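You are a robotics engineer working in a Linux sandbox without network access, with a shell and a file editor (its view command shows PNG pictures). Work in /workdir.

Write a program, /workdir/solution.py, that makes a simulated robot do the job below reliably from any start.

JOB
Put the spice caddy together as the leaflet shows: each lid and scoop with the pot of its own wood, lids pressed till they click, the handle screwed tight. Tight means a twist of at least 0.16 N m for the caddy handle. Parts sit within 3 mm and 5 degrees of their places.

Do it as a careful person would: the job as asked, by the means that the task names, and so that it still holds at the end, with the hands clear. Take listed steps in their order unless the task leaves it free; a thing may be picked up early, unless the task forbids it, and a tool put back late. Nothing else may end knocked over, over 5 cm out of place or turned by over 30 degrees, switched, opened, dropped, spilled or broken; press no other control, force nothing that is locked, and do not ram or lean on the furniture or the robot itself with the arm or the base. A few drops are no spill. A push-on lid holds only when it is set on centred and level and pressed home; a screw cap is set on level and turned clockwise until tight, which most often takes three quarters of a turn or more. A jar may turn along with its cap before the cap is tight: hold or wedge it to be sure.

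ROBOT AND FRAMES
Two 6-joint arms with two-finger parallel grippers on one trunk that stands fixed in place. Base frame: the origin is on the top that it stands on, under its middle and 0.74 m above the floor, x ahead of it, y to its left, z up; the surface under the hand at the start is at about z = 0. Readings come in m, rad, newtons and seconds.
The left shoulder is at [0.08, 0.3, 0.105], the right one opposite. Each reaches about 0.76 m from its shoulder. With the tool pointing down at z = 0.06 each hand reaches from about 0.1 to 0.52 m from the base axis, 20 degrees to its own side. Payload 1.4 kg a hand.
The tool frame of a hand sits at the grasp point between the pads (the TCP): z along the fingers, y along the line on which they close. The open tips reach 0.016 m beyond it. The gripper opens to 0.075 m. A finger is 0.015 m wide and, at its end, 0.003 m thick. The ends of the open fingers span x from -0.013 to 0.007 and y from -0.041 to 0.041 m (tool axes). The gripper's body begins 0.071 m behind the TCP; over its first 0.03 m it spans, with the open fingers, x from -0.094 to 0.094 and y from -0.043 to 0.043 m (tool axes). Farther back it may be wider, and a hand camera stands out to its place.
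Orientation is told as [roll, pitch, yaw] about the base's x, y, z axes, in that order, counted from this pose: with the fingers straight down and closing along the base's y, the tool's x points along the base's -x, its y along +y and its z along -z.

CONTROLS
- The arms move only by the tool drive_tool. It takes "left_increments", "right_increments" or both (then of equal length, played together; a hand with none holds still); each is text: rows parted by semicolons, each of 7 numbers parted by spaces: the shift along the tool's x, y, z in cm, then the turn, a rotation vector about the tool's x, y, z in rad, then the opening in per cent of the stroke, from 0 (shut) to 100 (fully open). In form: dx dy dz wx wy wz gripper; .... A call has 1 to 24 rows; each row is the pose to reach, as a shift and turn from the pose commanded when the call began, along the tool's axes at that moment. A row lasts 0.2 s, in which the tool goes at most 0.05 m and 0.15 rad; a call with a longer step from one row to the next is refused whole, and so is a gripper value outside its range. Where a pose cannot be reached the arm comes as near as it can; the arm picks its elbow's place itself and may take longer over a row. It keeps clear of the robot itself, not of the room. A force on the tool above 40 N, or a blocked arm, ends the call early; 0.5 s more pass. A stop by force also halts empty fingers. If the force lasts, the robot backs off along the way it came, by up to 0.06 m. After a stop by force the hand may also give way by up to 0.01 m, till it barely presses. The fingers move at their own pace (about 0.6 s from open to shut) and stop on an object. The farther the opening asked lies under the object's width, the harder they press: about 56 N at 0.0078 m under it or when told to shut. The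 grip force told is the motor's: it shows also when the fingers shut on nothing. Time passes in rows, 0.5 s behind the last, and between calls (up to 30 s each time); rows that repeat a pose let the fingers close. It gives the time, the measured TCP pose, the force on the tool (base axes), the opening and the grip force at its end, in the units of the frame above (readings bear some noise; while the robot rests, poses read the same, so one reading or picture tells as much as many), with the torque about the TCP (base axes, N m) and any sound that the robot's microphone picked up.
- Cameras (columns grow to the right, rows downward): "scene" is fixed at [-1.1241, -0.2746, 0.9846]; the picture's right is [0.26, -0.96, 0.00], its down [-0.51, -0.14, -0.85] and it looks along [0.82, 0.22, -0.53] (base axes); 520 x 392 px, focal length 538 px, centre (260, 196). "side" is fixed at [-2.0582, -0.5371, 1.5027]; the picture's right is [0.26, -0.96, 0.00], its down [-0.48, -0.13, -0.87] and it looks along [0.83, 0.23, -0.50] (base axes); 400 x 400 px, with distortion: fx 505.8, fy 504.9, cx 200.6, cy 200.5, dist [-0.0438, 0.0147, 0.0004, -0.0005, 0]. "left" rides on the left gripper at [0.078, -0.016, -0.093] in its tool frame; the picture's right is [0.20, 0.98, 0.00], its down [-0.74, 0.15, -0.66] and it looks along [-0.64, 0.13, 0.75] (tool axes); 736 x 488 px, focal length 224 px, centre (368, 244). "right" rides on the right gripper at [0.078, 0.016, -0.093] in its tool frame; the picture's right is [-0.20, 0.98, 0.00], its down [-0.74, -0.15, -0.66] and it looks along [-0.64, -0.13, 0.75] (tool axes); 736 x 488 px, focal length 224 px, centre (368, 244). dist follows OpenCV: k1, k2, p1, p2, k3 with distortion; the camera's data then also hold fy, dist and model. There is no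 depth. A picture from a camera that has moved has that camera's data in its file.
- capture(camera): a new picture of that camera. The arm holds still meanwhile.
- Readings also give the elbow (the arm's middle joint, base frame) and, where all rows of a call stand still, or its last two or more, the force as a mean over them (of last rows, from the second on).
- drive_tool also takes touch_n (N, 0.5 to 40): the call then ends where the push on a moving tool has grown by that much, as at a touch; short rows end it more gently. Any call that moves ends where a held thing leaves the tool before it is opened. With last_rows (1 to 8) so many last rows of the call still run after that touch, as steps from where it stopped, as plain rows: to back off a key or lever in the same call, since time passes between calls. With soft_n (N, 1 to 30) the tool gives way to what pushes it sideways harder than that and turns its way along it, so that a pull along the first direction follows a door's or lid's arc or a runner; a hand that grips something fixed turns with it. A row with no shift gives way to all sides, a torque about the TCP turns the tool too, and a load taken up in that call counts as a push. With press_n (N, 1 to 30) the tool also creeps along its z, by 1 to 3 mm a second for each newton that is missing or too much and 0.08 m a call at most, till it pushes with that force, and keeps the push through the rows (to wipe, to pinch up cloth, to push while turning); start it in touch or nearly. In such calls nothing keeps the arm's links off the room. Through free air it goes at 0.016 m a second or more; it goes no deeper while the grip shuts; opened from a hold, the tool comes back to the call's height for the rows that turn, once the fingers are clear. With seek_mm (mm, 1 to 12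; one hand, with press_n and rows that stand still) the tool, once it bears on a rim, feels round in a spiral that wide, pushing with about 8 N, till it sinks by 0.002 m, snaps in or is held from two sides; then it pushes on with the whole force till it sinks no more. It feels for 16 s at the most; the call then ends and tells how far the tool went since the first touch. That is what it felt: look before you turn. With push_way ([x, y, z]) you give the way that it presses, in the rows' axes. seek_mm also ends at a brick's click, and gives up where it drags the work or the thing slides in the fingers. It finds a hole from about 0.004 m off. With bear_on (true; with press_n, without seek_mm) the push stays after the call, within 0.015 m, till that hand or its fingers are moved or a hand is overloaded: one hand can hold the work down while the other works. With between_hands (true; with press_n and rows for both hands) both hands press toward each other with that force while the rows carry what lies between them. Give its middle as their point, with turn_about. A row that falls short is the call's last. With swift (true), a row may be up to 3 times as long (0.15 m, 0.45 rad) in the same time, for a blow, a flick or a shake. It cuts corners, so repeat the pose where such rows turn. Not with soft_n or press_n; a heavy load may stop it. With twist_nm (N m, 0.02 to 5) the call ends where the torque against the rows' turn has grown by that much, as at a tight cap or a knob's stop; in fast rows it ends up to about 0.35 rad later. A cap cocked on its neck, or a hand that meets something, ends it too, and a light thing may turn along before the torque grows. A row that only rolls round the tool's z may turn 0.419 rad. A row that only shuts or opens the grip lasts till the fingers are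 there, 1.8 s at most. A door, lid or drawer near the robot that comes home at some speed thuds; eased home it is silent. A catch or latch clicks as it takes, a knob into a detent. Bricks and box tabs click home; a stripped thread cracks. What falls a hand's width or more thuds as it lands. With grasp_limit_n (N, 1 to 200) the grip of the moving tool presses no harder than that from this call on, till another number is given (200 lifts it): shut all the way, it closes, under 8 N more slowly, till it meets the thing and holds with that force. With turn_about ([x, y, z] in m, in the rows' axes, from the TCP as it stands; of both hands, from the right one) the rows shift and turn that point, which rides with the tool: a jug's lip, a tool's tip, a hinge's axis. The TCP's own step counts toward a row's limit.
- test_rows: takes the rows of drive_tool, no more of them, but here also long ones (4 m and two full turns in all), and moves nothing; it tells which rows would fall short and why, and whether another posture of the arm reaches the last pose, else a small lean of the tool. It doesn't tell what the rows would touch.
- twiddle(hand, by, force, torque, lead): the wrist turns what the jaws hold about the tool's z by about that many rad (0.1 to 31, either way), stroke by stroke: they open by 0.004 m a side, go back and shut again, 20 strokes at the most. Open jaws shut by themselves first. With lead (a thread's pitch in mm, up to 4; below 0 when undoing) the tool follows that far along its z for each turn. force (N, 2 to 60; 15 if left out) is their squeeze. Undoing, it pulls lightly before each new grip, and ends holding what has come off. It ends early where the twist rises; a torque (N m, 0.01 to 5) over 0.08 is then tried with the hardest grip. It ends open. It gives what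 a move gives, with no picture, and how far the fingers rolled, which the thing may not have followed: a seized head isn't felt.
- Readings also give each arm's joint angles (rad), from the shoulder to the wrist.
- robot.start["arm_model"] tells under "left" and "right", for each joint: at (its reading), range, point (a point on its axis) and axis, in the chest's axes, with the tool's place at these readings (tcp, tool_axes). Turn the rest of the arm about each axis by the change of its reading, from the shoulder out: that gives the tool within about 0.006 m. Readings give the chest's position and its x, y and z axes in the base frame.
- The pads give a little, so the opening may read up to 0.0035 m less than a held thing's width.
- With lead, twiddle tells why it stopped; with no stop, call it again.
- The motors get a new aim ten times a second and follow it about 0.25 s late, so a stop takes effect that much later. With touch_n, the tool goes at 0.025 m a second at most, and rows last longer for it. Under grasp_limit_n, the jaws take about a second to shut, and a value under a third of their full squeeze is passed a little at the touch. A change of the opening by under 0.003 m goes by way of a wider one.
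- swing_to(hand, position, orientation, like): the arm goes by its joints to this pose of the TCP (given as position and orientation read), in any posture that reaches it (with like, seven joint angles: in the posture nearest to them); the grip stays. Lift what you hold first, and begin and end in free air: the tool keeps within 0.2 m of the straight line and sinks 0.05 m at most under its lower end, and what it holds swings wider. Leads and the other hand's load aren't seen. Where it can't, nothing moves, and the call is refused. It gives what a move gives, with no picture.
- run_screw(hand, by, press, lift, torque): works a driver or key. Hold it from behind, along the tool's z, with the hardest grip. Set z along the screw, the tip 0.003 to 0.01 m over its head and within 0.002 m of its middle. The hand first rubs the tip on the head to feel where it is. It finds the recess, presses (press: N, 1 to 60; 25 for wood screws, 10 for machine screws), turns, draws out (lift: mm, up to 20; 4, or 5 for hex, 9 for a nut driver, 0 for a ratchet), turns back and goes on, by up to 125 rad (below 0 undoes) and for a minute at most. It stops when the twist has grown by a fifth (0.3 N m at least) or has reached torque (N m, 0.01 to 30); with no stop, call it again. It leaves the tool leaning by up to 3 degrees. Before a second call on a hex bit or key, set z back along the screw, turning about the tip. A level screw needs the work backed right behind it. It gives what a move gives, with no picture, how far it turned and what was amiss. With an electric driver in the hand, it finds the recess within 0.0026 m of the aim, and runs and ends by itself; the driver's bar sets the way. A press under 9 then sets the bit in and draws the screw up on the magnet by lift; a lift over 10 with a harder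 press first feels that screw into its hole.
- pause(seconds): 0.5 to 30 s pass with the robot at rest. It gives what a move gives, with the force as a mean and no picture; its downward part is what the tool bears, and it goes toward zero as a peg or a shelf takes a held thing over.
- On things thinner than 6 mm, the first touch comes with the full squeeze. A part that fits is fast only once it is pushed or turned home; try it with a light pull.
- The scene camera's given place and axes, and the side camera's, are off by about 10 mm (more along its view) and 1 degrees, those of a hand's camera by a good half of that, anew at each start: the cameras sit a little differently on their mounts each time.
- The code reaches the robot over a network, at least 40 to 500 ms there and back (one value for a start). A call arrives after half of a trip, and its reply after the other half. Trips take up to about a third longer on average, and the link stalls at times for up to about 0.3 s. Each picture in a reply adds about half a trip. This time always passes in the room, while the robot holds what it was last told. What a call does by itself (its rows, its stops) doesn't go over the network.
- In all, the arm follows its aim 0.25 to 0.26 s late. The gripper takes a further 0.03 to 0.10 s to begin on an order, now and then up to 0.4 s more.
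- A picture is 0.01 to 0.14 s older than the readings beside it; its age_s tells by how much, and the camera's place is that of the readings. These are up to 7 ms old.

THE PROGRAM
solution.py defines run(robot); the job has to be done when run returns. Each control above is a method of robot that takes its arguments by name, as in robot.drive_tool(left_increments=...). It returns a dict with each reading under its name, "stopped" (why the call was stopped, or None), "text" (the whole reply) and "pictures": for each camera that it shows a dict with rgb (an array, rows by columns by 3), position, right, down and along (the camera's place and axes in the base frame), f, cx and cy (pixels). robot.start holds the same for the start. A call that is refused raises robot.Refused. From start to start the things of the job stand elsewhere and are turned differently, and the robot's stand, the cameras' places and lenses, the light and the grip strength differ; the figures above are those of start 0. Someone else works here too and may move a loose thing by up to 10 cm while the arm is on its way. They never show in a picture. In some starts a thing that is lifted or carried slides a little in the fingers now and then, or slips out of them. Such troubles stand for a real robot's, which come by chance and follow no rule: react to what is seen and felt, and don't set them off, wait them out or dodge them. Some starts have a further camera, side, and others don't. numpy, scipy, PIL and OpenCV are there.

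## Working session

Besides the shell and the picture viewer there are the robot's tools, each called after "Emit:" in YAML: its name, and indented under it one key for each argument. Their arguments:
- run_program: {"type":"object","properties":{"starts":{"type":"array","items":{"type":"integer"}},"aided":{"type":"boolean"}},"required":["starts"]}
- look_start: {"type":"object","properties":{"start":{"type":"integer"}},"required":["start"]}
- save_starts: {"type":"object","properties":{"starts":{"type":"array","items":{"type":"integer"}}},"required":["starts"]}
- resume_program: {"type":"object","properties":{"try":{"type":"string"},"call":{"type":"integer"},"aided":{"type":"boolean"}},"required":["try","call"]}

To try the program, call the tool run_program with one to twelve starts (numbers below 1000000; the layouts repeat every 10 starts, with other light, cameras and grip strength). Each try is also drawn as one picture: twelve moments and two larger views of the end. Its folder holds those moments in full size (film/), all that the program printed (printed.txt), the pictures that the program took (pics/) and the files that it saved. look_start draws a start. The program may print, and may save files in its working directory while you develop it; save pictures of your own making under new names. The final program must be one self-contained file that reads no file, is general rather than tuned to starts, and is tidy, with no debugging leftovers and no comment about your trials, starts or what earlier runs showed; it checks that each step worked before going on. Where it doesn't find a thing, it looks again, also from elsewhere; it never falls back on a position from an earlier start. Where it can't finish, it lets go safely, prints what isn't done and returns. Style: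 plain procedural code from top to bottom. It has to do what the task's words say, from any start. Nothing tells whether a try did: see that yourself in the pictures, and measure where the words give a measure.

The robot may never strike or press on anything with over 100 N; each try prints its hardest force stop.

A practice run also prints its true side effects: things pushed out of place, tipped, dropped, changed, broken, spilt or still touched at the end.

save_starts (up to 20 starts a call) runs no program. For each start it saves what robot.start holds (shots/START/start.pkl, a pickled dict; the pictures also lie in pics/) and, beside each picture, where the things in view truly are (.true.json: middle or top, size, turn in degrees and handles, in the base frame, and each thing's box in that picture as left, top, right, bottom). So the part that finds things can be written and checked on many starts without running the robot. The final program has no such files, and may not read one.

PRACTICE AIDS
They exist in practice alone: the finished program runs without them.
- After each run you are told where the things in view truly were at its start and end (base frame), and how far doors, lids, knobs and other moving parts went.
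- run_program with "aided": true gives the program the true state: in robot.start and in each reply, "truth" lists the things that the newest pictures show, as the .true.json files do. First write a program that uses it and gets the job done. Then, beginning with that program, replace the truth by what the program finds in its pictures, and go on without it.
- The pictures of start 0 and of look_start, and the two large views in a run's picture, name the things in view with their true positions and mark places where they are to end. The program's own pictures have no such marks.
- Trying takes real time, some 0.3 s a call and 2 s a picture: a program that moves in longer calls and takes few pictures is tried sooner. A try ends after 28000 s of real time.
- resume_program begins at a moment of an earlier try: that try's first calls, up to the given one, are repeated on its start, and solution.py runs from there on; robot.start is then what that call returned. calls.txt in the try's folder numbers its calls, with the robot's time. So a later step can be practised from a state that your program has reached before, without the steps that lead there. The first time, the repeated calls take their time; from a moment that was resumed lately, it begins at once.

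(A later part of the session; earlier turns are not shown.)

```bash
cd /workdir; cat src/60_find.py src/70_move.py
```

```text
# ---------------------------------------------------------------- finding things anew

CELL = 5 * MM
CELLS = np.stack(np.meshgrid(np.arange(-0.3, 1.0, CELL), np.arange(-0.6, 0.95, CELL), indexing="ij"), axis=-1)


def ground_pixels(job, view, height):
    """The pixels at which the table's cells show, raised to a height, and how well each is seen."""
    points = apply(inv(camera_of(job, view)), np.dstack([CELLS, np.full(CELLS.shape[:2], height)]))
    pixels = project(view, points)
    blind = sum(silhouette(view, form, pose) for form, pose, _ in in_hand(job, view)).astype(np.float32)
    seen = inside_picture(view, pixels) & (sample(cv2.dilate(blind, np.ones((7, 7))), pixels) < 0.5)
    return pixels, seen / dot(points, points) ** 2


def from_above(job, views, paint, height=0.0):
    """A map of the table, painted with a measure taken of each picture; zero where nothing is seen."""
    total, weights = 0.0, 1e-9
    for view in views:
        pixels, weight = ground_pixels(job, view, height)
        total, weights = total + weight * sample(paint(job, view), pixels), weights + weight
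    return (total / weights).astype(np.float32)


def measure_table_colour(job, hand, views):
    middle = (np.abs(CELLS - [0.3, 0]) < [0.2, 0.3]).all(axis=-1)
    colours = []
    for view in views:
        pixels, weight = ground_pixels(job, view, 0.0)
        colours.append(sample(view["rgb"], pixels)[middle & (weight > 0)])
    colours = np.concatenate(colours) + 4
    warmth = colours[:, 0] / colours[:, 2]
    job.table_colour[hand] = np.median(colours[warmth <= np.median(warmth)], axis=0)


def tints(job, view):
    """How much lighter, warmer and redder than the table each pixel is."""
    if "tints" not in view:
        colours = np.log((cv2.GaussianBlur(view["rgb"], (0, 0), 0.7) + 4) / job.table_colour[view["hand"]])
        red, green, blue = np.moveaxis(colours.astype(np.float32), -1, 0)
        view["tints"] = green, red - blue, red - green
    return view["tints"]


def ramp(values, low, high):
    return np.clip((values - low) / (high - low), 0, 1)


def woodenness(job, view):
    return 2 * ramp(tints(job, view)[1], 0.3, 0.5) - 1


def oakness(job, view):
    light, warm, _ = tints(job, view)
    return 2 * ramp(warm, 0.55, 0.8) * ramp(light, -0.7, -0.4) - 1


def tableness(job, view):
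    light, warm, red = tints(job, view)
    return 2 * ramp(np.abs(warm), 0.25, 0.15) * ramp(np.abs(red), 0.16, 0.1) * ramp(np.abs(light + 0.2), 0.75, 0.6) - 1


def paperness(job, view):
    light, warm, _ = tints(job, view)
    return ramp(light, 0.15, 0.4) * ramp(warm, 0.65, 0.5) * ramp(warm, 0.1, 0.2) - np.maximum(tableness(job, view), 0)


def match_flat(chart, patches, yaws, count):
    """The poses at which a pattern of oblongs (x, y, half length, half width, worth) suits a map best."""
    x, y = np.meshgrid(*[np.arange(-55, 56) * CELL] * 2, indexing="ij")
    scores = []
    for yaw in yaws:
        u, v = x * np.cos(yaw) + y * np.sin(yaw), y * np.cos(yaw) - x * np.sin(yaw)
        pattern = sum(worth * ramp(np.abs(u - px), a + CELL / 2, a - CELL / 2) * ramp(np.abs(v - py), b + CELL / 2, b - CELL / 2)
                      for px, py, a, b, worth in np.array(patches) * [MM, MM, MM, MM, 1])
        scores.append(cv2.filter2D(chart, -1, pattern.astype(np.float32), borderType=cv2.BORDER_CONSTANT))
    scores, which, poses = np.max(scores, axis=0), np.argmax(scores, axis=0), []
    for _ in range(count):
        cell = np.unravel_index(np.argmax(scores), scores.shape)
        poses.append(shift(*CELLS[cell]) @ turn("z", yaws[which[cell]]))
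        scores[norm(CELLS - CELLS[cell], axis=-1) < 0.05] = -np.inf
    return poses


def adopt(job, views, name, poses, spread, least=0.7):
    """Tries a thing at several poses, and keeps the one that the pictures bear out best."""
    trials = []
    for pose in poses:
        believe(job, name, pose, spread)
        for view in views:
            guess, slopes = expect(job, view, name)
            seen = fit(view, SHAPES[name], guess, slopes @ job.doubt @ slopes.T + SHAPE_DOUBT,
                       in_the_way(job, view, name), (16, 12, 8, 5, 3, 2, 2))
            if seen["support"] >= least:
                trials.append((seen["count"] * seen["support"] ** 4, pose, view, seen))
    forget(job, name)
    if trials:
        _, pose, view, seen = max(trials, key=lambda trial: trial[0])
        believe(job, name, pose, spread)
        attend(job, view)
        learn(job, view, name, seen)
    return bool(trials)


def on_table(across, spin=1e-4):
    return doubt(across, 0.3 * MM, 0.2 * DEG, spin)


def find_board(job, views):
    chart = from_above(job, views, oakness, BOARD_TOP * MM)
    poses = match_flat(chart, [(0, 0, 125, 85, 2), (0, 0, 150, 110, -1)], np.arange(0, 180, 4) * DEG, 2)
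    return adopt(job, views, "board", [pose @ turn("z", half) for pose in poses for half in (0, np.pi)],
                 on_table(0.02, 6 * DEG))


def find_table(job, views):
    """Maps the bare table, and the extent of its top."""
    job.bare = from_above(job, views, tableness) > 0.5
    _, labels, stats, _ = cv2.connectedComponentsWithStats(cv2.erode(job.bare.astype(np.uint8), np.ones((3, 3))))
    outline = cv2.convexHull(cv2.findNonZero((labels == 1 + np.argmax(stats[1:, cv2.CC_STAT_AREA])).astype(np.uint8)))
    job.table = cv2.fillConvexPoly(np.zeros(labels.shape, np.uint8), outline, 1) > 0


def cell_of(points):
    index = np.rint((np.asarray(points)[..., :2] - CELLS[0, 0]) / CELL).astype(int)
    return tuple(np.moveaxis(np.clip(index, 0, np.array(CELLS.shape[:2]) - 1), -1, 0))


def find_leaflet(job, views):
    patches = [(0, -86, 210, 10, 1), (0, -106, 210, 10, -1), (-230, -86, 20, 10, -1), (230, -86, 20, 10, -1)]
    poses = match_flat(from_above(job, views, paperness), patches, np.arange(-180, 0, 2) * DEG, 3)
    return adopt(job, views, "leaflet", poses, doubt(0.01, 1 * MM, 0.5 * DEG, 2 * DEG), 0.6)


def find_rest(job, views):
    chart = np.where(job.table, from_above(job, views, woodenness, 10 * MM), -1).astype(np.float32)
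    chart = np.minimum(chart, -from_above(job, views, oakness, 10 * MM))
    patches = [(0, y, 105, 7, 2) for y in (-19, 19)] + [(0, 0, 115, 38, -0.7)]
    return adopt(job, views, "rest", match_flat(chart, patches, np.arange(0, 180, 3) * DEG, 2), on_table(5 * MM, 2 * DEG), 0.6)


def wood_of(kind, light, red):
    """The wood that has this tint in a part of this kind."""
    light = light + (0.62 if kind == "pot" else 0.0)
    tones = {"ash": (0.45, 0.26), "cherry": (-0.15, 0.6), "walnut": (-0.48, 0.38)}
    return min(tones, key=lambda wood: np.hypot((light - tones[wood][0]) / 0.2, (red - tones[wood][1]) / 0.06))


def resting_poses(name):
    """The ways in which a part may stand or lie on a level face."""
    return [np.eye(4)] if SHAPES[name]["round"] else list(turn("z", np.arange(24) * 15 * DEG))


def unexplained(job, view):
    """How wooden each pixel is; zero where a known thing or the hand shows."""
    wood = woodenness(job, view)
    for form, pose, _ in in_the_way(job, view):
        covered = cv2.dilate(silhouette(view, form, pose).astype(np.uint8), np.ones((5, 5))) > 0
        wood[covered & (tints(job, view)[0] < -0.25 if form.get("kind") == "rest" else True)] = 0
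    return wood


def ground_under(job, view, pixels, height):
    """The points at a height that show at these pixels."""
    camera = camera_of(job, view)
    rays = np.c_[(pixels - view["centre"]) / view["f"], np.ones(len(pixels))] @ camera[:3, :3].T
    return camera[:3, 3] + rays * (height - camera[2, 3]) / np.minimum(rays[:, 2:], -1e-3)


def blobs(job, view, wood):
    """Patches of wood on the table that may be parts: their distance, their place and their pixels."""
    mask = cv2.morphologyEx((wood > 0.3).astype(np.uint8), cv2.MORPH_OPEN, np.ones((3, 3)))
    _, labels, stats, _ = cv2.connectedComponentsWithStats(mask)
    found, camera = [], camera_of(job, view)[:3, 3]
    for label in np.nonzero(stats[1:, cv2.CC_STAT_AREA] >= 40)[0] + 1:
        pixels = np.argwhere(labels == label)[:, ::-1]
        points = ground_under(job, view, pixels, 10 * MM)
        distances = norm(points - camera, axis=1)
        foot = points[distances <= np.percentile(distances, 30)].mean(axis=0)
        area = len(pixels) * (norm(foot - camera) / view["f"]) ** 2
        if job.table[cell_of(foot)] and 1e-4 < area < 0.03:
            found.append({"distance": norm(foot - camera), "foot": foot, "pixels": pixels, "view": view})
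    return found


def lay_over(job, blob, wood, form, poses):
    """Slides a shape at each of these poses over a blob; gives the poses that suit it best."""
    view, pixels = blob["view"], blob["pixels"]
    back, gap = inv(camera_of(job, view)), max(1.5, 3 * MM * view["f"] / blob["distance"])
    spots = np.stack(np.meshgrid(*[np.arange(low - 2 * gap, high + 2 * gap, max(gap, (high - low) / 25))
                                   for low, high in zip(pixels.min(axis=0), pixels.max(axis=0))]), axis=-1).reshape(-1, 2)
    middle, results = np.concatenate([piece["points"] for piece in form["pieces"]]), []
    middle = (middle.min(axis=0) + middle.max(axis=0)) / 2
    for pose in poses:
        centre = apply(pose, middle)
        moves = ground_under(job, view, np.vstack([pixels.mean(axis=0), spots]), centre[2]) - centre
        edges = visible_edges(view, form, back @ shift(*moves[0]) @ pose, ())
        use = np.nonzero(~edges["lit"])[0]
        use = use[::1 + len(use) // 70]
        if len(use) > 10:
            outline = project(view, apply(back, apply(pose, edges["at"][use]) + moves[:, None]))
            across = gap * edges["outward"][use]
            scores = (sample(wood, outline - across) - sample(wood, outline + across)) @ edges["weight"][use]
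            results.append((scores.max() / edges["weight"][use].sum() / 2, shift(*moves[np.argmax(scores)]) @ pose))
    return [pose for score, pose in sorted(results, key=lambda result: -result[0])[:3] if score > 0.3]


def rest_doubt(job, pose, across, spin):
    """The doubt of a pose on the table; a part that touches the scoop rest may lean on it."""
    if "rest" in job.poses and (np.abs((inv(job.poses["rest"]) @ pose)[:2, 3]) < [0.135, 0.055]).all():
        return doubt(across, 8 * MM, 15 * DEG, spin)
    return on_table(across, spin)


def try_part(job, blob, wood, name):
    """How well a part explains a blob, at the pose that does so best."""
    view, form, best = blob["view"], SHAPES[name], {"score": 0.0}
    back, others = inv(camera_of(job, view)), in_the_way(job, view)
    light, _, red = tints(job, view)
    for pose in lay_over(job, blob, wood, form, resting_poses(name)):
        believe(job, name, pose, rest_doubt(job, pose, 0.01, spin_doubt(name, 12 * DEG)))
        guess, slopes = expect(job, view, name)
        seen = fit(view, form, guess, slopes @ job.doubt @ slopes.T + SHAPE_DOUBT, others, (6, 4, 3, 3, 2, 2))
        del job.poses[name]
        covered = silhouette(view, form, seen["pose"])
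        inner = (cv2.erode(covered.astype(np.uint8), np.ones((3, 3))) > 0) & (wood != 0)
        if seen["count"] < 15 or inner.sum() < 20 or seen["strain"] > 5:
            continue
        if name != "handle" and not name.startswith(wood_of(form["kind"], np.median(light[inner]), np.median(red[inner]))):
            continue
        around = cv2.dilate(covered.astype(np.uint8), np.ones((9, 9))) > cv2.dilate(covered.astype(np.uint8), np.ones((3, 3)))
        score = seen["support"] * np.mean(wood[inner] > 0) * (1 - np.mean(wood[around] > 0) / 2)
        if score > best["score"]:
            best = {"score": score, "name": name, "pose": pose, "seen": seen}
    return best


def find_parts(job, views, names, least):
    """Looks for these parts wherever the pictures show wood that nothing known explains; gives what stays unexplained."""
    left_over = []
    woods = [unexplained(job, view) for view in views]
    found = [dict(blob, wood=wood) for view, wood in zip(views, woods) for blob in blobs(job, view, wood)]
    for blob in sorted(found, key=lambda blob: blob["distance"]):
        missing, view = [name for name in names if name not in job.poses], blob["view"]
        wood = unexplained(job, view)
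        if not missing or np.mean(wood[tuple(blob["pixels"][:, ::-1].T)] > 0) < 0.4:
            continue
        attend(job, view)
        best = max((try_part(job, blob, wood, name) for name in missing), key=lambda trial: trial["score"])
        if best["score"] >= least:
            name, pose = best["name"], best["pose"]
            believe(job, name, pose, rest_doubt(job, pose, 0.01, spin_doubt(name, 12 * DEG)))
            learn(job, view, name, best["seen"])
            note("found", name, round(best["score"], 2), round(blob["distance"], 2))
        else:
            left_over.append(blob["foot"])
            note("blob", blob["foot"][:2] * 100, round(blob["distance"], 2), best.get("name"), round(best["score"], 2))
    return left_over


# ---------------------------------------------------------------- keeping clear

# Balls that cover a finger (z, y beyond its pad, radius, the x of each) and the rest of the hand.
FINGER_BALLS = np.array([(x, y, z, r) for z, y, r, row in (
    (14, 1.4, 1.5, (-4.3, 0, 4.3)), (5, 2.4, 2.5, (-12, -5, 3.3)), (-4, 3.2, 3.5, (-20, -9, 2.5)),
    (-13, 4, 4.5, (-27, -17, -8, 1.5)), (-26, 7.5, 7, (-37, -24, -12, -1)), (-40, 11, 9.5, (-48, -33, -18, -3)),
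    (-55, 15, 12, (-60, -42, -24, -6))) for x in row]) * MM
BODY_BALLS = np.array([(x, y, -80, 21) for x in (-75, -53, -31, -8) for y in (-24, 0, 24)]
                      + [(-44, 0, z, 38) for z in (-115, -145, -175)] + [(20, 0, -113, 14), (50, 0, -113, 14)]) * MM
TRUNK_BALLS = np.array([(0, 0, 0.02, 0.06), (0, 0, 0.07, 0.06)]
                       + [(-0.2 * (z - 0.1), 0, z, 0.045) for z in np.arange(0.1, 0.7, 0.04)])
FOOT_BALLS = np.array([(0, 0, z, 0.055) for z in (-0.08, -0.04, 0, 0.04)]
                      + [(x, y, -0.115, 0.03) for x in (-0.02, 0.02) for y in (-0.08, -0.05, 0.05, 0.08)])


def carried(poses, balls):
    """Balls (x, y, z, radius) given in the frame of these poses."""
    centres = balls[:, :3] @ np.swapaxes(poses[..., :3, :3], -1, -2) + poses[..., None, :3, 3]
    return np.concatenate([centres, np.broadcast_to(balls[:, 3:], centres.shape[:-1] + (1,))], axis=-1)


def hand_balls(hand, opening):
    finger = FINGER_BALLS + [0, opening / 2, 0, 0]
    return np.vstack([finger, finger * [1, -1, 1, 1], BODY_BALLS, [(0.088, -0.016 * SIDES[hand], -0.108, 0.022)]])


def link_balls(hand, joints):
    upper, fore, wrist, _ = links(hand, joints)
    return np.concatenate([carried(pose, np.array([(0, 0, z, 0.05) for z in np.linspace(*span)]))
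                           for pose, span in ((upper, (0.1, UPPER_ARM, 4)), (fore, (0.06, FOREARM, 5)),
                                              (wrist, (-WRIST, -WRIST, 1)))], axis=-2)


def part_balls(name):
    """Balls that cover a part, in its own frame."""
    points = SHAPES[name]["edges"]["at"]
    cells = np.unique(np.rint(points / (12 * MM)), axis=0, return_index=True)[1]
    return np.c_[points[cells], np.full(len(cells), 2 * MM)]


def room(job, balls, but=()):
    """How far each ball is from the things that stand about, up to 0.06 m."""
    gaps = np.full(balls.shape[:-1], 0.06)
    for name in standing(job):
        if name not in but:
            x, y, z, length, width, rounding, height = SHAPES[name]["blocks"].T
            points = apply(inv(job.poses[name]), balls[..., :3])
            extent = np.array([(np.abs(x) + length + rounding).max(), (np.abs(y) + width + rounding).max(),
                               (z + height).max()])
            near = (np.abs(points) < extent + 0.06 + balls[..., 3:]).all(axis=-1)
            px, py, pz = points[near].T[..., None]
            aside = np.hypot(np.maximum(np.abs(px - x) - length, 0), np.maximum(np.abs(py - y) - width, 0)) - rounding
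            above = np.abs(pz - z) - height
            distance = np.hypot(np.maximum(aside, 0), np.maximum(above, 0)) + np.minimum(np.maximum(aside, above), 0)
            gaps[near] = np.minimum(gaps[near], distance.min(axis=-1) - balls[near][:, 3])
    return gaps


def robot_balls(other, joints):
    """What one hand has to keep clear of on the robot: the trunk, both arms' feet and the other arm."""
    return np.vstack([TRUNK_BALLS, link_balls(other, joints), carried(tool_at(other, joints), hand_balls(other, STROKE)[-18:])]
                     + [carried(shift(*arm_base(side)), FOOT_BALLS) for side in SIDES])


def between(balls, others):
    """How far each ball is from the nearest of the others."""
    return (cdist(balls[..., :3].reshape(-1, 3), others[:, :3]) - others[:, 3]).min(axis=1).reshape(balls.shape[:-1]) - balls[..., 3]


def clearance(job, hand, joints, opening, load=None, but=()):
    """The least gap round the arm, the hand and its load, at each row of joint readings."""
    balls = hand_balls(hand, opening)
    if load:
        balls = np.vstack([balls, carried(load["pose"], part_balls(load["name"]))])
    balls, arm = carried(true_tool(job, hand, joints), balls), link_balls(hand, joints)
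    fixed = robot_balls(other_hand(hand), job.joints[other_hand(hand)])
    gaps = np.minimum(np.minimum(room(job, balls, but), between(balls, fixed)), balls[..., 2] - balls[..., 3])
    return np.minimum(gaps.min(axis=-1), np.minimum(room(job, arm), between(arm, fixed[:len(TRUNK_BALLS)])).min(axis=-1))


def pose_steps(poses):
    """The shift and the turn from each pose to the next."""
    cosine = (dot(poses[1:, :3, :3], poses[:-1, :3, :3]).sum(axis=-1) - 1) / 2
    return norm(np.diff(poses[:, :3, 3], axis=0), axis=1), np.arccos(np.clip(cosine, -1, 1))


def joint_line(hand, start, end, stride, swing):
    """Joint angles from start to end, in steps of the tool no longer than a stride and a swing."""
    shifts, turns = pose_steps(tool_at(hand, np.linspace(start, end, 11)))
    return np.linspace(start, end, 1 + max(1, int(np.ceil(10 * max(shifts.max() / stride, turns.max() / swing)))))


def lookout(hand, bearing, pitch):
    """The arm drawn up, with its camera looking out over the table."""
    return np.array([-SIDES[hand] * bearing, -0.3, np.pi - pitch - 1.18, 1.48, np.pi / 2, 0])


PARKED = {"left": lookout("left", 50 * DEG, 10 * DEG), "right": lookout("right", -20 * DEG, 10 * DEG)}


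def find_route(job, hand, start, end):
    """The shortest way by up to two further postures that keeps clear of everything, or None."""
    opening, load, random = job.openings[hand], job.held.get(hand), np.random.default_rng(0)
    opening = job.reply[hand + "_opening"] if load else opening
    vias = []
    for joints in (start, end):
        vias.append(lookout(hand, -SIDES[hand] * joints[0], 15 * DEG))
        for rise in (0.03, 0.06, 0.1, 0.15):
            raised = joints_for(hand, shift(z=rise) @ tool_at(hand, joints))
            vias.append(np.minimum(raised, HIGHEST - 0.07))
    for _ in range(40):
        bearing, pitch = random.uniform(*np.sort([start[0], end[0]]) + [-0.3, 0.3]), random.uniform(0, 0.7)
        shoulder, wrist = random.uniform(-0.6, 0.7), random.uniform(0.9, 1.48)
        vias.append([bearing, shoulder, np.pi + np.pi / 2 - pitch - shoulder - wrist - np.pi / 2, wrist,
                     *(start[4:] + end[4:]) / 2])
    nodes = np.array([start, end] + [via for via in vias if leeway(np.array(via)) > 0.04])
    tools, gaps = tool_at(hand, nodes)[:, :3, 3], clearance(job, hand, nodes, opening, load)
    lengths = cdist(tools, tools) + 0.08 * cdist(nodes, nodes)
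    least = {}

    def margin(a, b):
        """The margin that a stretch keeps; less is asked near a start or an end that has less."""
        if (a, b) not in least:
            line = joint_line(hand, nodes[a], nodes[b], 0.012, 0.1)
            gap = clearance(job, hand, line, opening, load)
            allowed = (gaps[:2] - 2 * MM + 0.15 * cdist(tool_at(hand, line)[:, :3, 3], tools[:2])).min(axis=1)
            least[a, b] = np.where(gap >= allowed, 1.0, gap).min()
        return least[a, b]

    for wanted in (0.022, 0.012, 0.005):
        free = [k for k in range(2, len(nodes)) if gaps[k] > wanted]
        routes = [(0, 1)] + [(0, a, 1) for a in free] + [(0, a, b, 1) for a in free for b in free if a != b]
        for route in sorted(routes, key=lambda route: sum(lengths[a, b] for a, b in zip(route, route[1:]))):
            stretches = sorted(zip(route, route[1:]), key=lambda pair: min(pair) > 1)
            if all(margin(a, b) > wanted for a, b in stretches):
                return nodes[list(route)]
    return None


# ---------------------------------------------------------------- moving

class Setback(Exception):
    """A step did not work out, and has to be tried anew."""


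# How far each joint's command runs ahead before friction lets the joint follow, and the torque per radian beyond that.
PLAY = np.array([2.3, 6.3, 6.7, 5.6, 3.9, 2.3]) * 1e-3
STIFFNESS = np.array([80, 80, 80, 10, 10, 10])


def drive(job, hand, line, touching=False, play=PLAY, **options):
    """Plays rows of joint readings, making up for the joints' play; gives why it was stopped, if it was.

    In free air, what a joint falls short is put down to friction, and the next call adds to it.
    While touching, it is put down to the touch, and the next call takes it back.
    """
    start = last = job.joints[hand]
    orders, lead = [start + job.leads[hand]], np.clip(job.leads[hand], -play, play)
    for joints in line:
        moves = np.abs(joints - last) > 1.2e-3
        lead, last = np.where(moves, play * np.sign(joints - last), lead), np.where(moves, joints, last)
        orders += list(joint_line(hand, orders[-1], last + lead, 0.045, 0.14)[1:])
    poses, per_cent = tool_at(hand, orders), 100 * job.openings[hand] / STROKE
    for first in range(0, len(poses) - 1, 24):
        steps = [to_vector(inv(poses[first]) @ pose) for pose in poses[first + 1:first + 25]]
        rows = [" ".join(f"{number:.4f}" for number in (*100 * step[:3], *step[3:], per_cent)) for step in steps]
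        try:
            job.reply = job.robot.drive_tool(**{hand + "_increments": "; ".join(rows)}, **options)
        except job.robot.Refused as refusal:
            raise Setback(f"a move of the {hand} arm was refused: {refusal}")
        job.heard.append(job.reply.get("heard", ""))
        if job.reply["stopped"]:
            break
    job.joints[hand] = joints_for(hand, read_pose(job.reply, hand))
    job.leads[hand] = orders[-1] - job.joints[hand]
    if not touching or job.reply["stopped"]:
        followed = (job.joints[hand] - start) * np.sign(lead) > 3e-3
        job.leads[hand] = np.where(followed, PLAY * np.sign(lead), np.clip(job.leads[hand], -PLAY, PLAY))
    note("drive", hand[0], len(poses) - 1, options or "", "miss", (read_pose(job.reply, hand) - tool_at(hand, line[-1]))[:3, 3] / MM, "F", job.reply[hand + "_ft_force"], job.reply[hand + "_opening"], job.reply["stopped"] or "", {k: v for k, v in job.reply.items() if not k.startswith(("left", "right", "chest", "te", "time", "stopped", "pictures", "truth"))} or "")
    return job.reply["stopped"]


def follow(job, hand, line, rests=2, touching=False):
    """Goes along rows of joint readings, and comes to rest at the last."""
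    if drive(job, hand, [*line] + [line[-1]] * rests, touching):
        raise Setback(f"the {hand} arm was stopped: {job.reply['stopped']}")


def travel(job, hand, joints):
    """Brings the arm into a posture, round whatever is in the way."""
    route = find_route(job, hand, job.joints[hand], joints)
    if route is None:
        raise Setback(f"there is no clear way for the {hand} arm")
    note("travel", hand, len(route), (joints / DEG).round())
    follow(job, hand, np.vstack([joint_line(hand, a, b, 0.035, 0.12) for a, b in zip(route, route[1:])])[1:])


def straight(job, hand, tool, stride=0.012):
    """The joint readings on the tool's straight way to a pose."""
    now = true_tool(job, hand)
    step = to_vector(inv(now) @ tool)
    count = 1 + int(max(norm(step[:3]) / stride, norm(step[3:]) / 0.08))
    line = joints_to_reach(job, hand, np.array([now @ to_pose(step * k / count) for k in range(1, count + 1)]))
    if np.isnan(line).any():
        raise Setback(f"the {hand} arm cannot reach that far")
    return line


def nudge(job, hand, tool, point, touching=False, pace=0.012):
    """Eases the tool toward a pose, caring most for where a point of it comes to be sideways.

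    A joint that turns back lands less surely than one that goes on, so it is left still where the others can make up for it.
    """
    joints = job.joints[hand]
    wanted = straight(job, hand, tool)[-1] - joints
    levers = levers_of(true_tool(job, hand, joints + wanted + NUDGES) @ shift(*point))
    levers /= np.array([0.3 * MM, 0.3 * MM, 1.2 * MM, 0.5 * DEG, 0.5 * DEG, 0.7 * DEG])[:, None]
    choices = []
    for free in map(np.array, product([False, True], repeat=6)):
        step = np.zeros(6)
        step[free] = np.linalg.lstsq(levers[:, free], levers @ wanted, rcond=None)[0]
        scatter = free * (0.5e-3 + 0.25 * np.abs(PLAY * np.sign(step) - np.clip(job.leads[hand], -PLAY, PLAY)))
        choices.append((np.sum((levers @ (step - wanted)) ** 2) + np.sum((levers * scatter) ** 2), step))
    step = min(choices, key=lambda choice: choice[0])[1]
    follow(job, hand, np.linspace(joints, joints + step, 3 + int(np.abs(step).max() / pace))[1:], 2, touching)


def relax(job, hand):
    """Takes back the part of the command that presses on something."""
    drive(job, hand, [job.joints[hand]] * 2, True, 0 * PLAY)


def bearing_down(job, hand, joints, point, force):
    """The joint angles to ask for so that, at these, a point of the tool presses straight down with a force."""
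    return joints - force * levers_of(true_tool(job, hand, joints + NUDGES) @ shift(*point))[2] / STIFFNESS


def set_fingers(job, hand, opening, **options):
    job.openings[hand] = min(opening, STROKE)
    drive(job, hand, [job.joints[hand]], True, **options)
```

```bash
cd /workdir; cat src/75_look.py src/80_grasp.py
```

```text
# ---------------------------------------------------------------- looking

LOOKOUTS = {"left": [(70, 35), (15, 35), (-45, 35), (-85, 10), (-10, 10), (65, 10)],
            "right": [(0, 35), (55, 35), (95, 10), (20, 10)]}


def park(job, hand):
    if np.abs(job.joints[hand] - PARKED[hand]).max() > 0.15:
        travel(job, hand, PARKED[hand])


def take_view(job, hand):
    view = make_view(job, hand, job.robot.capture(camera=hand)["pictures"][hand])
    job.leads[hand] = job.leads[hand] + job.joints[hand] - view["joints"]
    job.joints[hand] = view["joints"]
    attend(job, view)
    note("VIEW")
    return view


def check_things(job, view, but=None):
    """Learns from the things near the camera, the plainest first; gives those that it has seen."""
    camera = camera_of(job, view)[:3, 3]
    names = [name for name in standing(job) if name != but and norm(job.poses[name][:3, 3] - camera) < 0.45]
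    return [name for name in sorted(names, key=lambda name: -showing(job, view, name)) if sight(job, view, name)]


def viewpoint(job, hand, point, distance):
    """A posture in which the hand's camera looks down on a point, unlike those tried lately; and what speaks against it."""
    base = arm_base(hand)
    aside, out, up, pitch, spin = (grid.ravel() for grid in np.meshgrid(
        [-0.35, 0, 0.35], np.arange(0.14, 0.63, 0.06), [0.1, 0.14, 0.19, 0.25], np.arange(0, 51, 10) * DEG, [-1.0, 0, 1.0]))
    bearing = np.arctan2(*(point - base)[1::-1]) + aside
    tools = shift(base[0] + out * np.cos(bearing), base[1] + out * np.sin(bearing), up) @ facing(bearing + spin, pitch)
    joints, cameras = joints_to_reach(job, hand, tools), tools @ job.mounts[hand]
    rays, seen = point - cameras[:, :3, 3], (inv(cameras) @ np.r_[point, 1])[:, :3]
    costs = ((np.log(norm(rays, axis=1) / distance) / 0.25) ** 2 + (np.arccos(-unit(rays)[:, 2]) / 0.6) ** 2
             + (1 - unit(seen) @ unit(np.array([0, -0.4, 1]))) / 0.04 + 0.2 * spin ** 2)
    for earlier in job.viewpoints[-6:]:
        costs += 4 * np.exp(-(norm(cameras[:, :3, 3] - earlier, axis=1) / 0.06) ** 2)
    best = np.argsort(np.where(leeway(joints) > 0.08, costs, np.inf))[:80]
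    sight_lines = np.concatenate([np.linspace(cameras[best, :3, 3], point, 12, axis=1)[:, :-2], np.zeros((80, 10, 1))], axis=2)
    costs = costs[best] + 10 * (np.minimum(room(job, sight_lines), between(sight_lines, TRUNK_BALLS)).min(axis=1) < 0.01)
    costs[clearance(job, hand, joints[best], STROKE, job.held.get(hand)) < 0.03] = np.inf
    return joints[best[np.argmin(costs)]], costs.min()


def look_down_on(job, point, distance):
    """Takes a picture of a point from nearby, with the hand that suits it better."""
    choices = {hand: viewpoint(job, hand, point, distance) for hand in job.held or SIDES}
    hand = min(choices, key=lambda hand: choices[hand][1])
    if not np.isfinite(choices[hand][1]):
        raise Setback("no hand can get a closer look")
    park(job, other_hand(hand))
    if hand not in job.held:
        job.openings[hand] = STROKE
    travel(job, hand, choices[hand][0])
    view = take_view(job, hand)
    job.viewpoints.append(camera_of(job, view)[:3, 3])
    return view


def look_round(job):
    """Takes pictures of the whole table with both hands."""
    views = []
    for hand, lookouts in LOOKOUTS.items():
        for bearing, pitch in lookouts:
            follow(job, hand, [lookout(hand, bearing * DEG, pitch * DEG)], 1)
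            views.append(take_view(job, hand))
    return views


def get_ready(job):
    """Draws both arms up, and gets to know their cameras; gives the pictures taken."""
    views = [make_view(job, hand, job.robot.start["pictures"][hand]) for hand in SIDES]
    for hand in SIDES:
        bearing = -SIDES[hand] * job.joints[hand][0]
        follow(job, hand, straight(job, hand, shift(*true_tool(job, hand)[:2, 3], 0.16) @ facing(bearing, 8 * DEG), 0.03), 0)
        follow(job, hand, [lookout(hand, bearing, 25 * DEG)], 0)
    views += look_round(job)
    for hand in SIDES:
        own = [view for view in views if view["hand"] == hand]
        measure_mount(job, hand, own)
        measure_table_colour(job, hand, own)
    return views


def weed_out(job, views):
    """Learns from the pictures, and forgets the loose things that they do not bear out."""
    votes = dict.fromkeys(standing(job), 0)
    for view in views:
        attend(job, view)
        for name in sorted(votes, key=lambda name: -showing(job, view, name)):
            votes[name] += {None: 0, True: 3, False: -1}[sight(job, view, name)]
    for name in votes:
        if votes[name] < 0 and name not in job.fitted:
            note("weeded", name)
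            forget(job, name)


def take_stock(job, views):
    """Finds what is not yet known in pictures of the whole table; gives the places of what stays unexplained."""
    if "board" not in job.poses:
        find_board(job, [view for view in views if view["hand"] == "left"]) or find_board(job, views)
    weed_out(job, views)
    find_table(job, views)
    for name, find in (("leaflet", find_leaflet), ("rest", find_rest)):
        if name not in job.poses:
            find(job, views)
    for least in (0.8, 0.6):
        unexplained = find_parts(job, views, loose_parts(job), least)
    weed_out(job, views)
    return unexplained


def loose_parts(job):
    return [name for name in PLACES if name not in job.fitted + [held["name"] for held in job.held.values()]]


def search_near(job, name, point, distance):
    """Looks for a thing from nearby; tells whether it is found."""
    view = look_down_on(job, point, distance)
    check_things(job, view)
    if name == "board":
        find_board(job, [view])
    else:
        find_parts(job, [view], loose_parts(job), 0.65)
    return name in job.poses


def search(job, name):
    """Finds a thing anew: round where it last was, then all over the table, then at whatever is unexplained."""
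    if name in job.last_seen:
        point = job.last_seen.pop(name) * [1, 1, 0]
        if any(search_near(job, name, point, distance) for distance in (0.28, 0.28, 0.33)):
            return
    for hand in SIDES:
        park(job, hand)
    unexplained, visited = take_stock(job, look_round(job)), []
    for point in unexplained:
        if name not in job.poses and all(norm(point - other) > 0.06 for other in visited):
            visited.append(point)
            search_near(job, name, point, 0.2)
    if name not in job.poses:
        raise Setback(f"the {name} is not to be found")


# ---------------------------------------------------------------- choosing how to hold a part

PAD = np.array([-1, 0, 8]) * MM
HOVER = 45 * MM
PICK_SPARE, PLACE_SPARE = 20 * MM, 8 * MM


def grasp(point, spin, pitch, floor, width, cost=0.0):
    """The tool's pose in a part's frame with the pads at a point, their tips above a floor; in mm and degrees."""
    pitch = pitch * DEG
    height = max(point[2], floor + 7.5 * np.cos(pitch) + max(6.8 * np.sin(pitch), -4 * np.sin(pitch)))
    return {"pose": shift(point[0] * MM, point[1] * MM, height * MM) @ facing(spin * DEG, pitch) @ shift(*-PAD),
            "width": width * MM, "cost": cost}


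def grasps_of(name):
    kind, pitches = SHAPES[name]["kind"], (-40, -30, -20, -10, 0, 10, 20, 30, 38, 46, 52, 57)
    if kind == "handle":
        return [grasp((0, 0, 95), 0, pitch, 0, 32) for pitch in pitches + (62, 68)]
    if kind == "pot":
        return [grasp((0, 0, height), 0, pitch, 0, 2 * WOODS[name.split()[0]][0], cost)
                for height, cost in ((33, 0.0), (42, 0.5)) for pitch in pitches]
    if kind == "lid":
        return [grasp((0, 0, 24), 0, pitch, 16, 18.4) for pitch in pitches]
    return [grasp((x, 0, 0), spin, pitch, floor, width, cost) for spin, neck in ((0, -4), (180, -9.5))
            for x, floor, width, cost in ((neck, 4, 15, 0.0), (19.5, 7, 30, 0.9), (-26, 3.5, 18, 1.0)) for pitch in pitches[:-1]]


def drawn_up(tool, rise):
    """The tool raised, and drawn back a little the way that its fingers point."""
    return shift(-0.6 * rise * tool[..., 0, 2], -0.6 * rise * tool[..., 1, 2], rise) @ tool


def stance_costs(job, hand, name, tools, width, picking):
    """What speaks against having the tool at each of these poses, with the part between its fingers."""
    costs, opening = np.full(len(tools), np.inf), min(STROKE, width + (PICK_SPARE if picking else PLACE_SPARE))
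    way = [(drawn_up if picking else raised)(tools, rise) for rise in (0, HOVER / 2, HOVER)]
    joints = joints_to_reach(job, hand, np.array(way))
    play = leeway(joints).min(axis=0)
    good = play > 0.03
    if good.any():
        joints, play, tools = joints[:, good], play[good], tools[good]
        balls = carried(true_tool(job, hand, joints), hand_balls(hand, opening))
        tips = np.arange(balls.shape[-2]) % len(FINGER_BALLS) < 9
        tips[2 * len(FINGER_BALLS):] = False
        gaps = np.minimum(room(job, balls, [name]), between(balls, robot_balls(other_hand(hand), PARKED[other_hand(hand)])))
        ground = np.minimum(room(job, balls, [thing for thing in THINGS if thing not in ("board", name)]), balls[..., 2] - balls[..., 3])
        gaps = np.where(tips, room(job, balls, [name, "board", "rest"]), np.minimum(gaps, ground))
        gap = np.minimum(gaps.min(axis=(0, 2)), room(job, link_balls(hand, joints[0])).min(axis=-1))
        sight_line = np.c_[np.linspace(job.mounts[hand][:3, 3], PAD, 8)[:-2], np.full(6, 0.0)]
        view = room(job, carried(tools, sight_line), [name]).min(axis=-1)
        slant = np.arccos(np.clip(-tools[:, 2, 2], -1, 1))
        costs[good] = (np.where(gap < -2 * MM, np.inf, 3 * ramp(gap, 12 * MM, 2 * MM) ** 2) + 2 * ramp(play, 0.25, 0.06) ** 2
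                       + 15 * ramp(gap, 2 * MM, -2 * MM) + 15 * ramp(play, 0.06, 0.03)
                       + 2 * ramp(view, 20 * MM, 0) + (slant / 0.6) ** 2 + (tools[:, 2, 0] > 0) * slant
                       + 0.2 * (joints[0, :, 5] / 1.5) ** 2 + (joints[0, :, 4] - np.pi / 2) ** 2)
    return costs


def stances(job, hand, name, pose, grasps, picking):
    """For each grasp of a part at a pose: the best pose of the tool, and what speaks against it.

    A round part may be taken from any side. A scoop may be put down leaning a little, and then settles.
    """
    leans = np.array([0] if picking else [0, -7, 7, -13, 13]) * DEG
    variants = turn("z", np.arange(24) * 15 * DEG) if SHAPES[name]["round"] else turn("x", leans)
    tools = pose @ variants @ np.array([grasp["pose"] for grasp in grasps])[:, None]
    costs, widths = np.zeros(tools.shape[:2]), np.array([grasp["width"] for grasp in grasps])
    for width in set(widths):
        chosen = tools[widths == width]
        costs[widths == width] = stance_costs(job, hand, name, chosen.reshape(-1, 4, 4), width, picking).reshape(chosen.shape[:2])
    costs += (np.arccos(variants[:, 2, 2]) / (10 * DEG)) ** 2
    return tools[np.arange(len(grasps)), costs.argmin(axis=1)], costs.min(axis=1)


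def pose_costs(job, name, pose, picking):
    """What speaks against each hand and grasp at a part's pose."""
    return np.array([stances(job, hand, name, pose, grasps_of(name), picking)[1] for hand in SIDES])


def free_spots(job, name, near):
    """Poses near a point at which a part could be put down on the open table."""
    inland = cv2.erode(job.table.astype(np.uint8), np.ones((29, 29))) > 0
    points = CELLS[::8, ::8][(inland & (cv2.blur(job.bare.astype(np.float32), (15, 15)) > 0.6))[::8, ::8]]
    balls = np.c_[points, np.full(len(points), 0.01), np.full(len(points), 0.03)]
    good = (room(job, balls, [name]) > 0.03) & (between(balls, robot_balls("right", PARKED["right"])) > 0.03)
    good &= np.abs(norm(points - arm_base("left")[:2], axis=1) - 0.35) < 0.17
    points = points[good][np.argsort(norm(points[good] - near[:2], axis=1))][:40:2]
    return [shift(*point) @ pose for point in points for pose in resting_poses(name)[::3]]


def plan_move(job, name, goal):
    """The hand and the grasp for a part, and the spot on the way to its goal where it is put down, if any."""
    extra = np.array([grasp["cost"] for grasp in grasps_of(name)])
    here, there = pose_costs(job, name, job.poses[name], True), 2 * pose_costs(job, name, goal, False)
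    plans = [((here + there + extra).min(), here + there + extra, None)]
    if plans[0][0] > 4 + 6 * job.detours.count(name) + here.min() + there.min():
        for spot in free_spots(job, name, job.poses[name][:3, 3]):
            halfway = pose_costs(job, name, spot, True) + extra
            plans.append((3 + 6 * job.detours.count(name) + (here + halfway).min() + (halfway + there).min(), here + halfway, spot))
    cost, costs, pose = min(plans, key=lambda plan: plan[0])
    if not np.isfinite(cost):
        raise Setback(f"no hand can take the {name} to its place")
    hand, index = np.unravel_index(np.argmin(costs), costs.shape)
    note("plan", name, list(SIDES)[hand], index, "direct" if pose is None else pose[:2, 3] * 100, round(plans[0][0], 1), round(cost, 1), round(here.min(), 1), round(there.min(), 1))
    return list(SIDES)[hand], grasps_of(name)[index], pose
```

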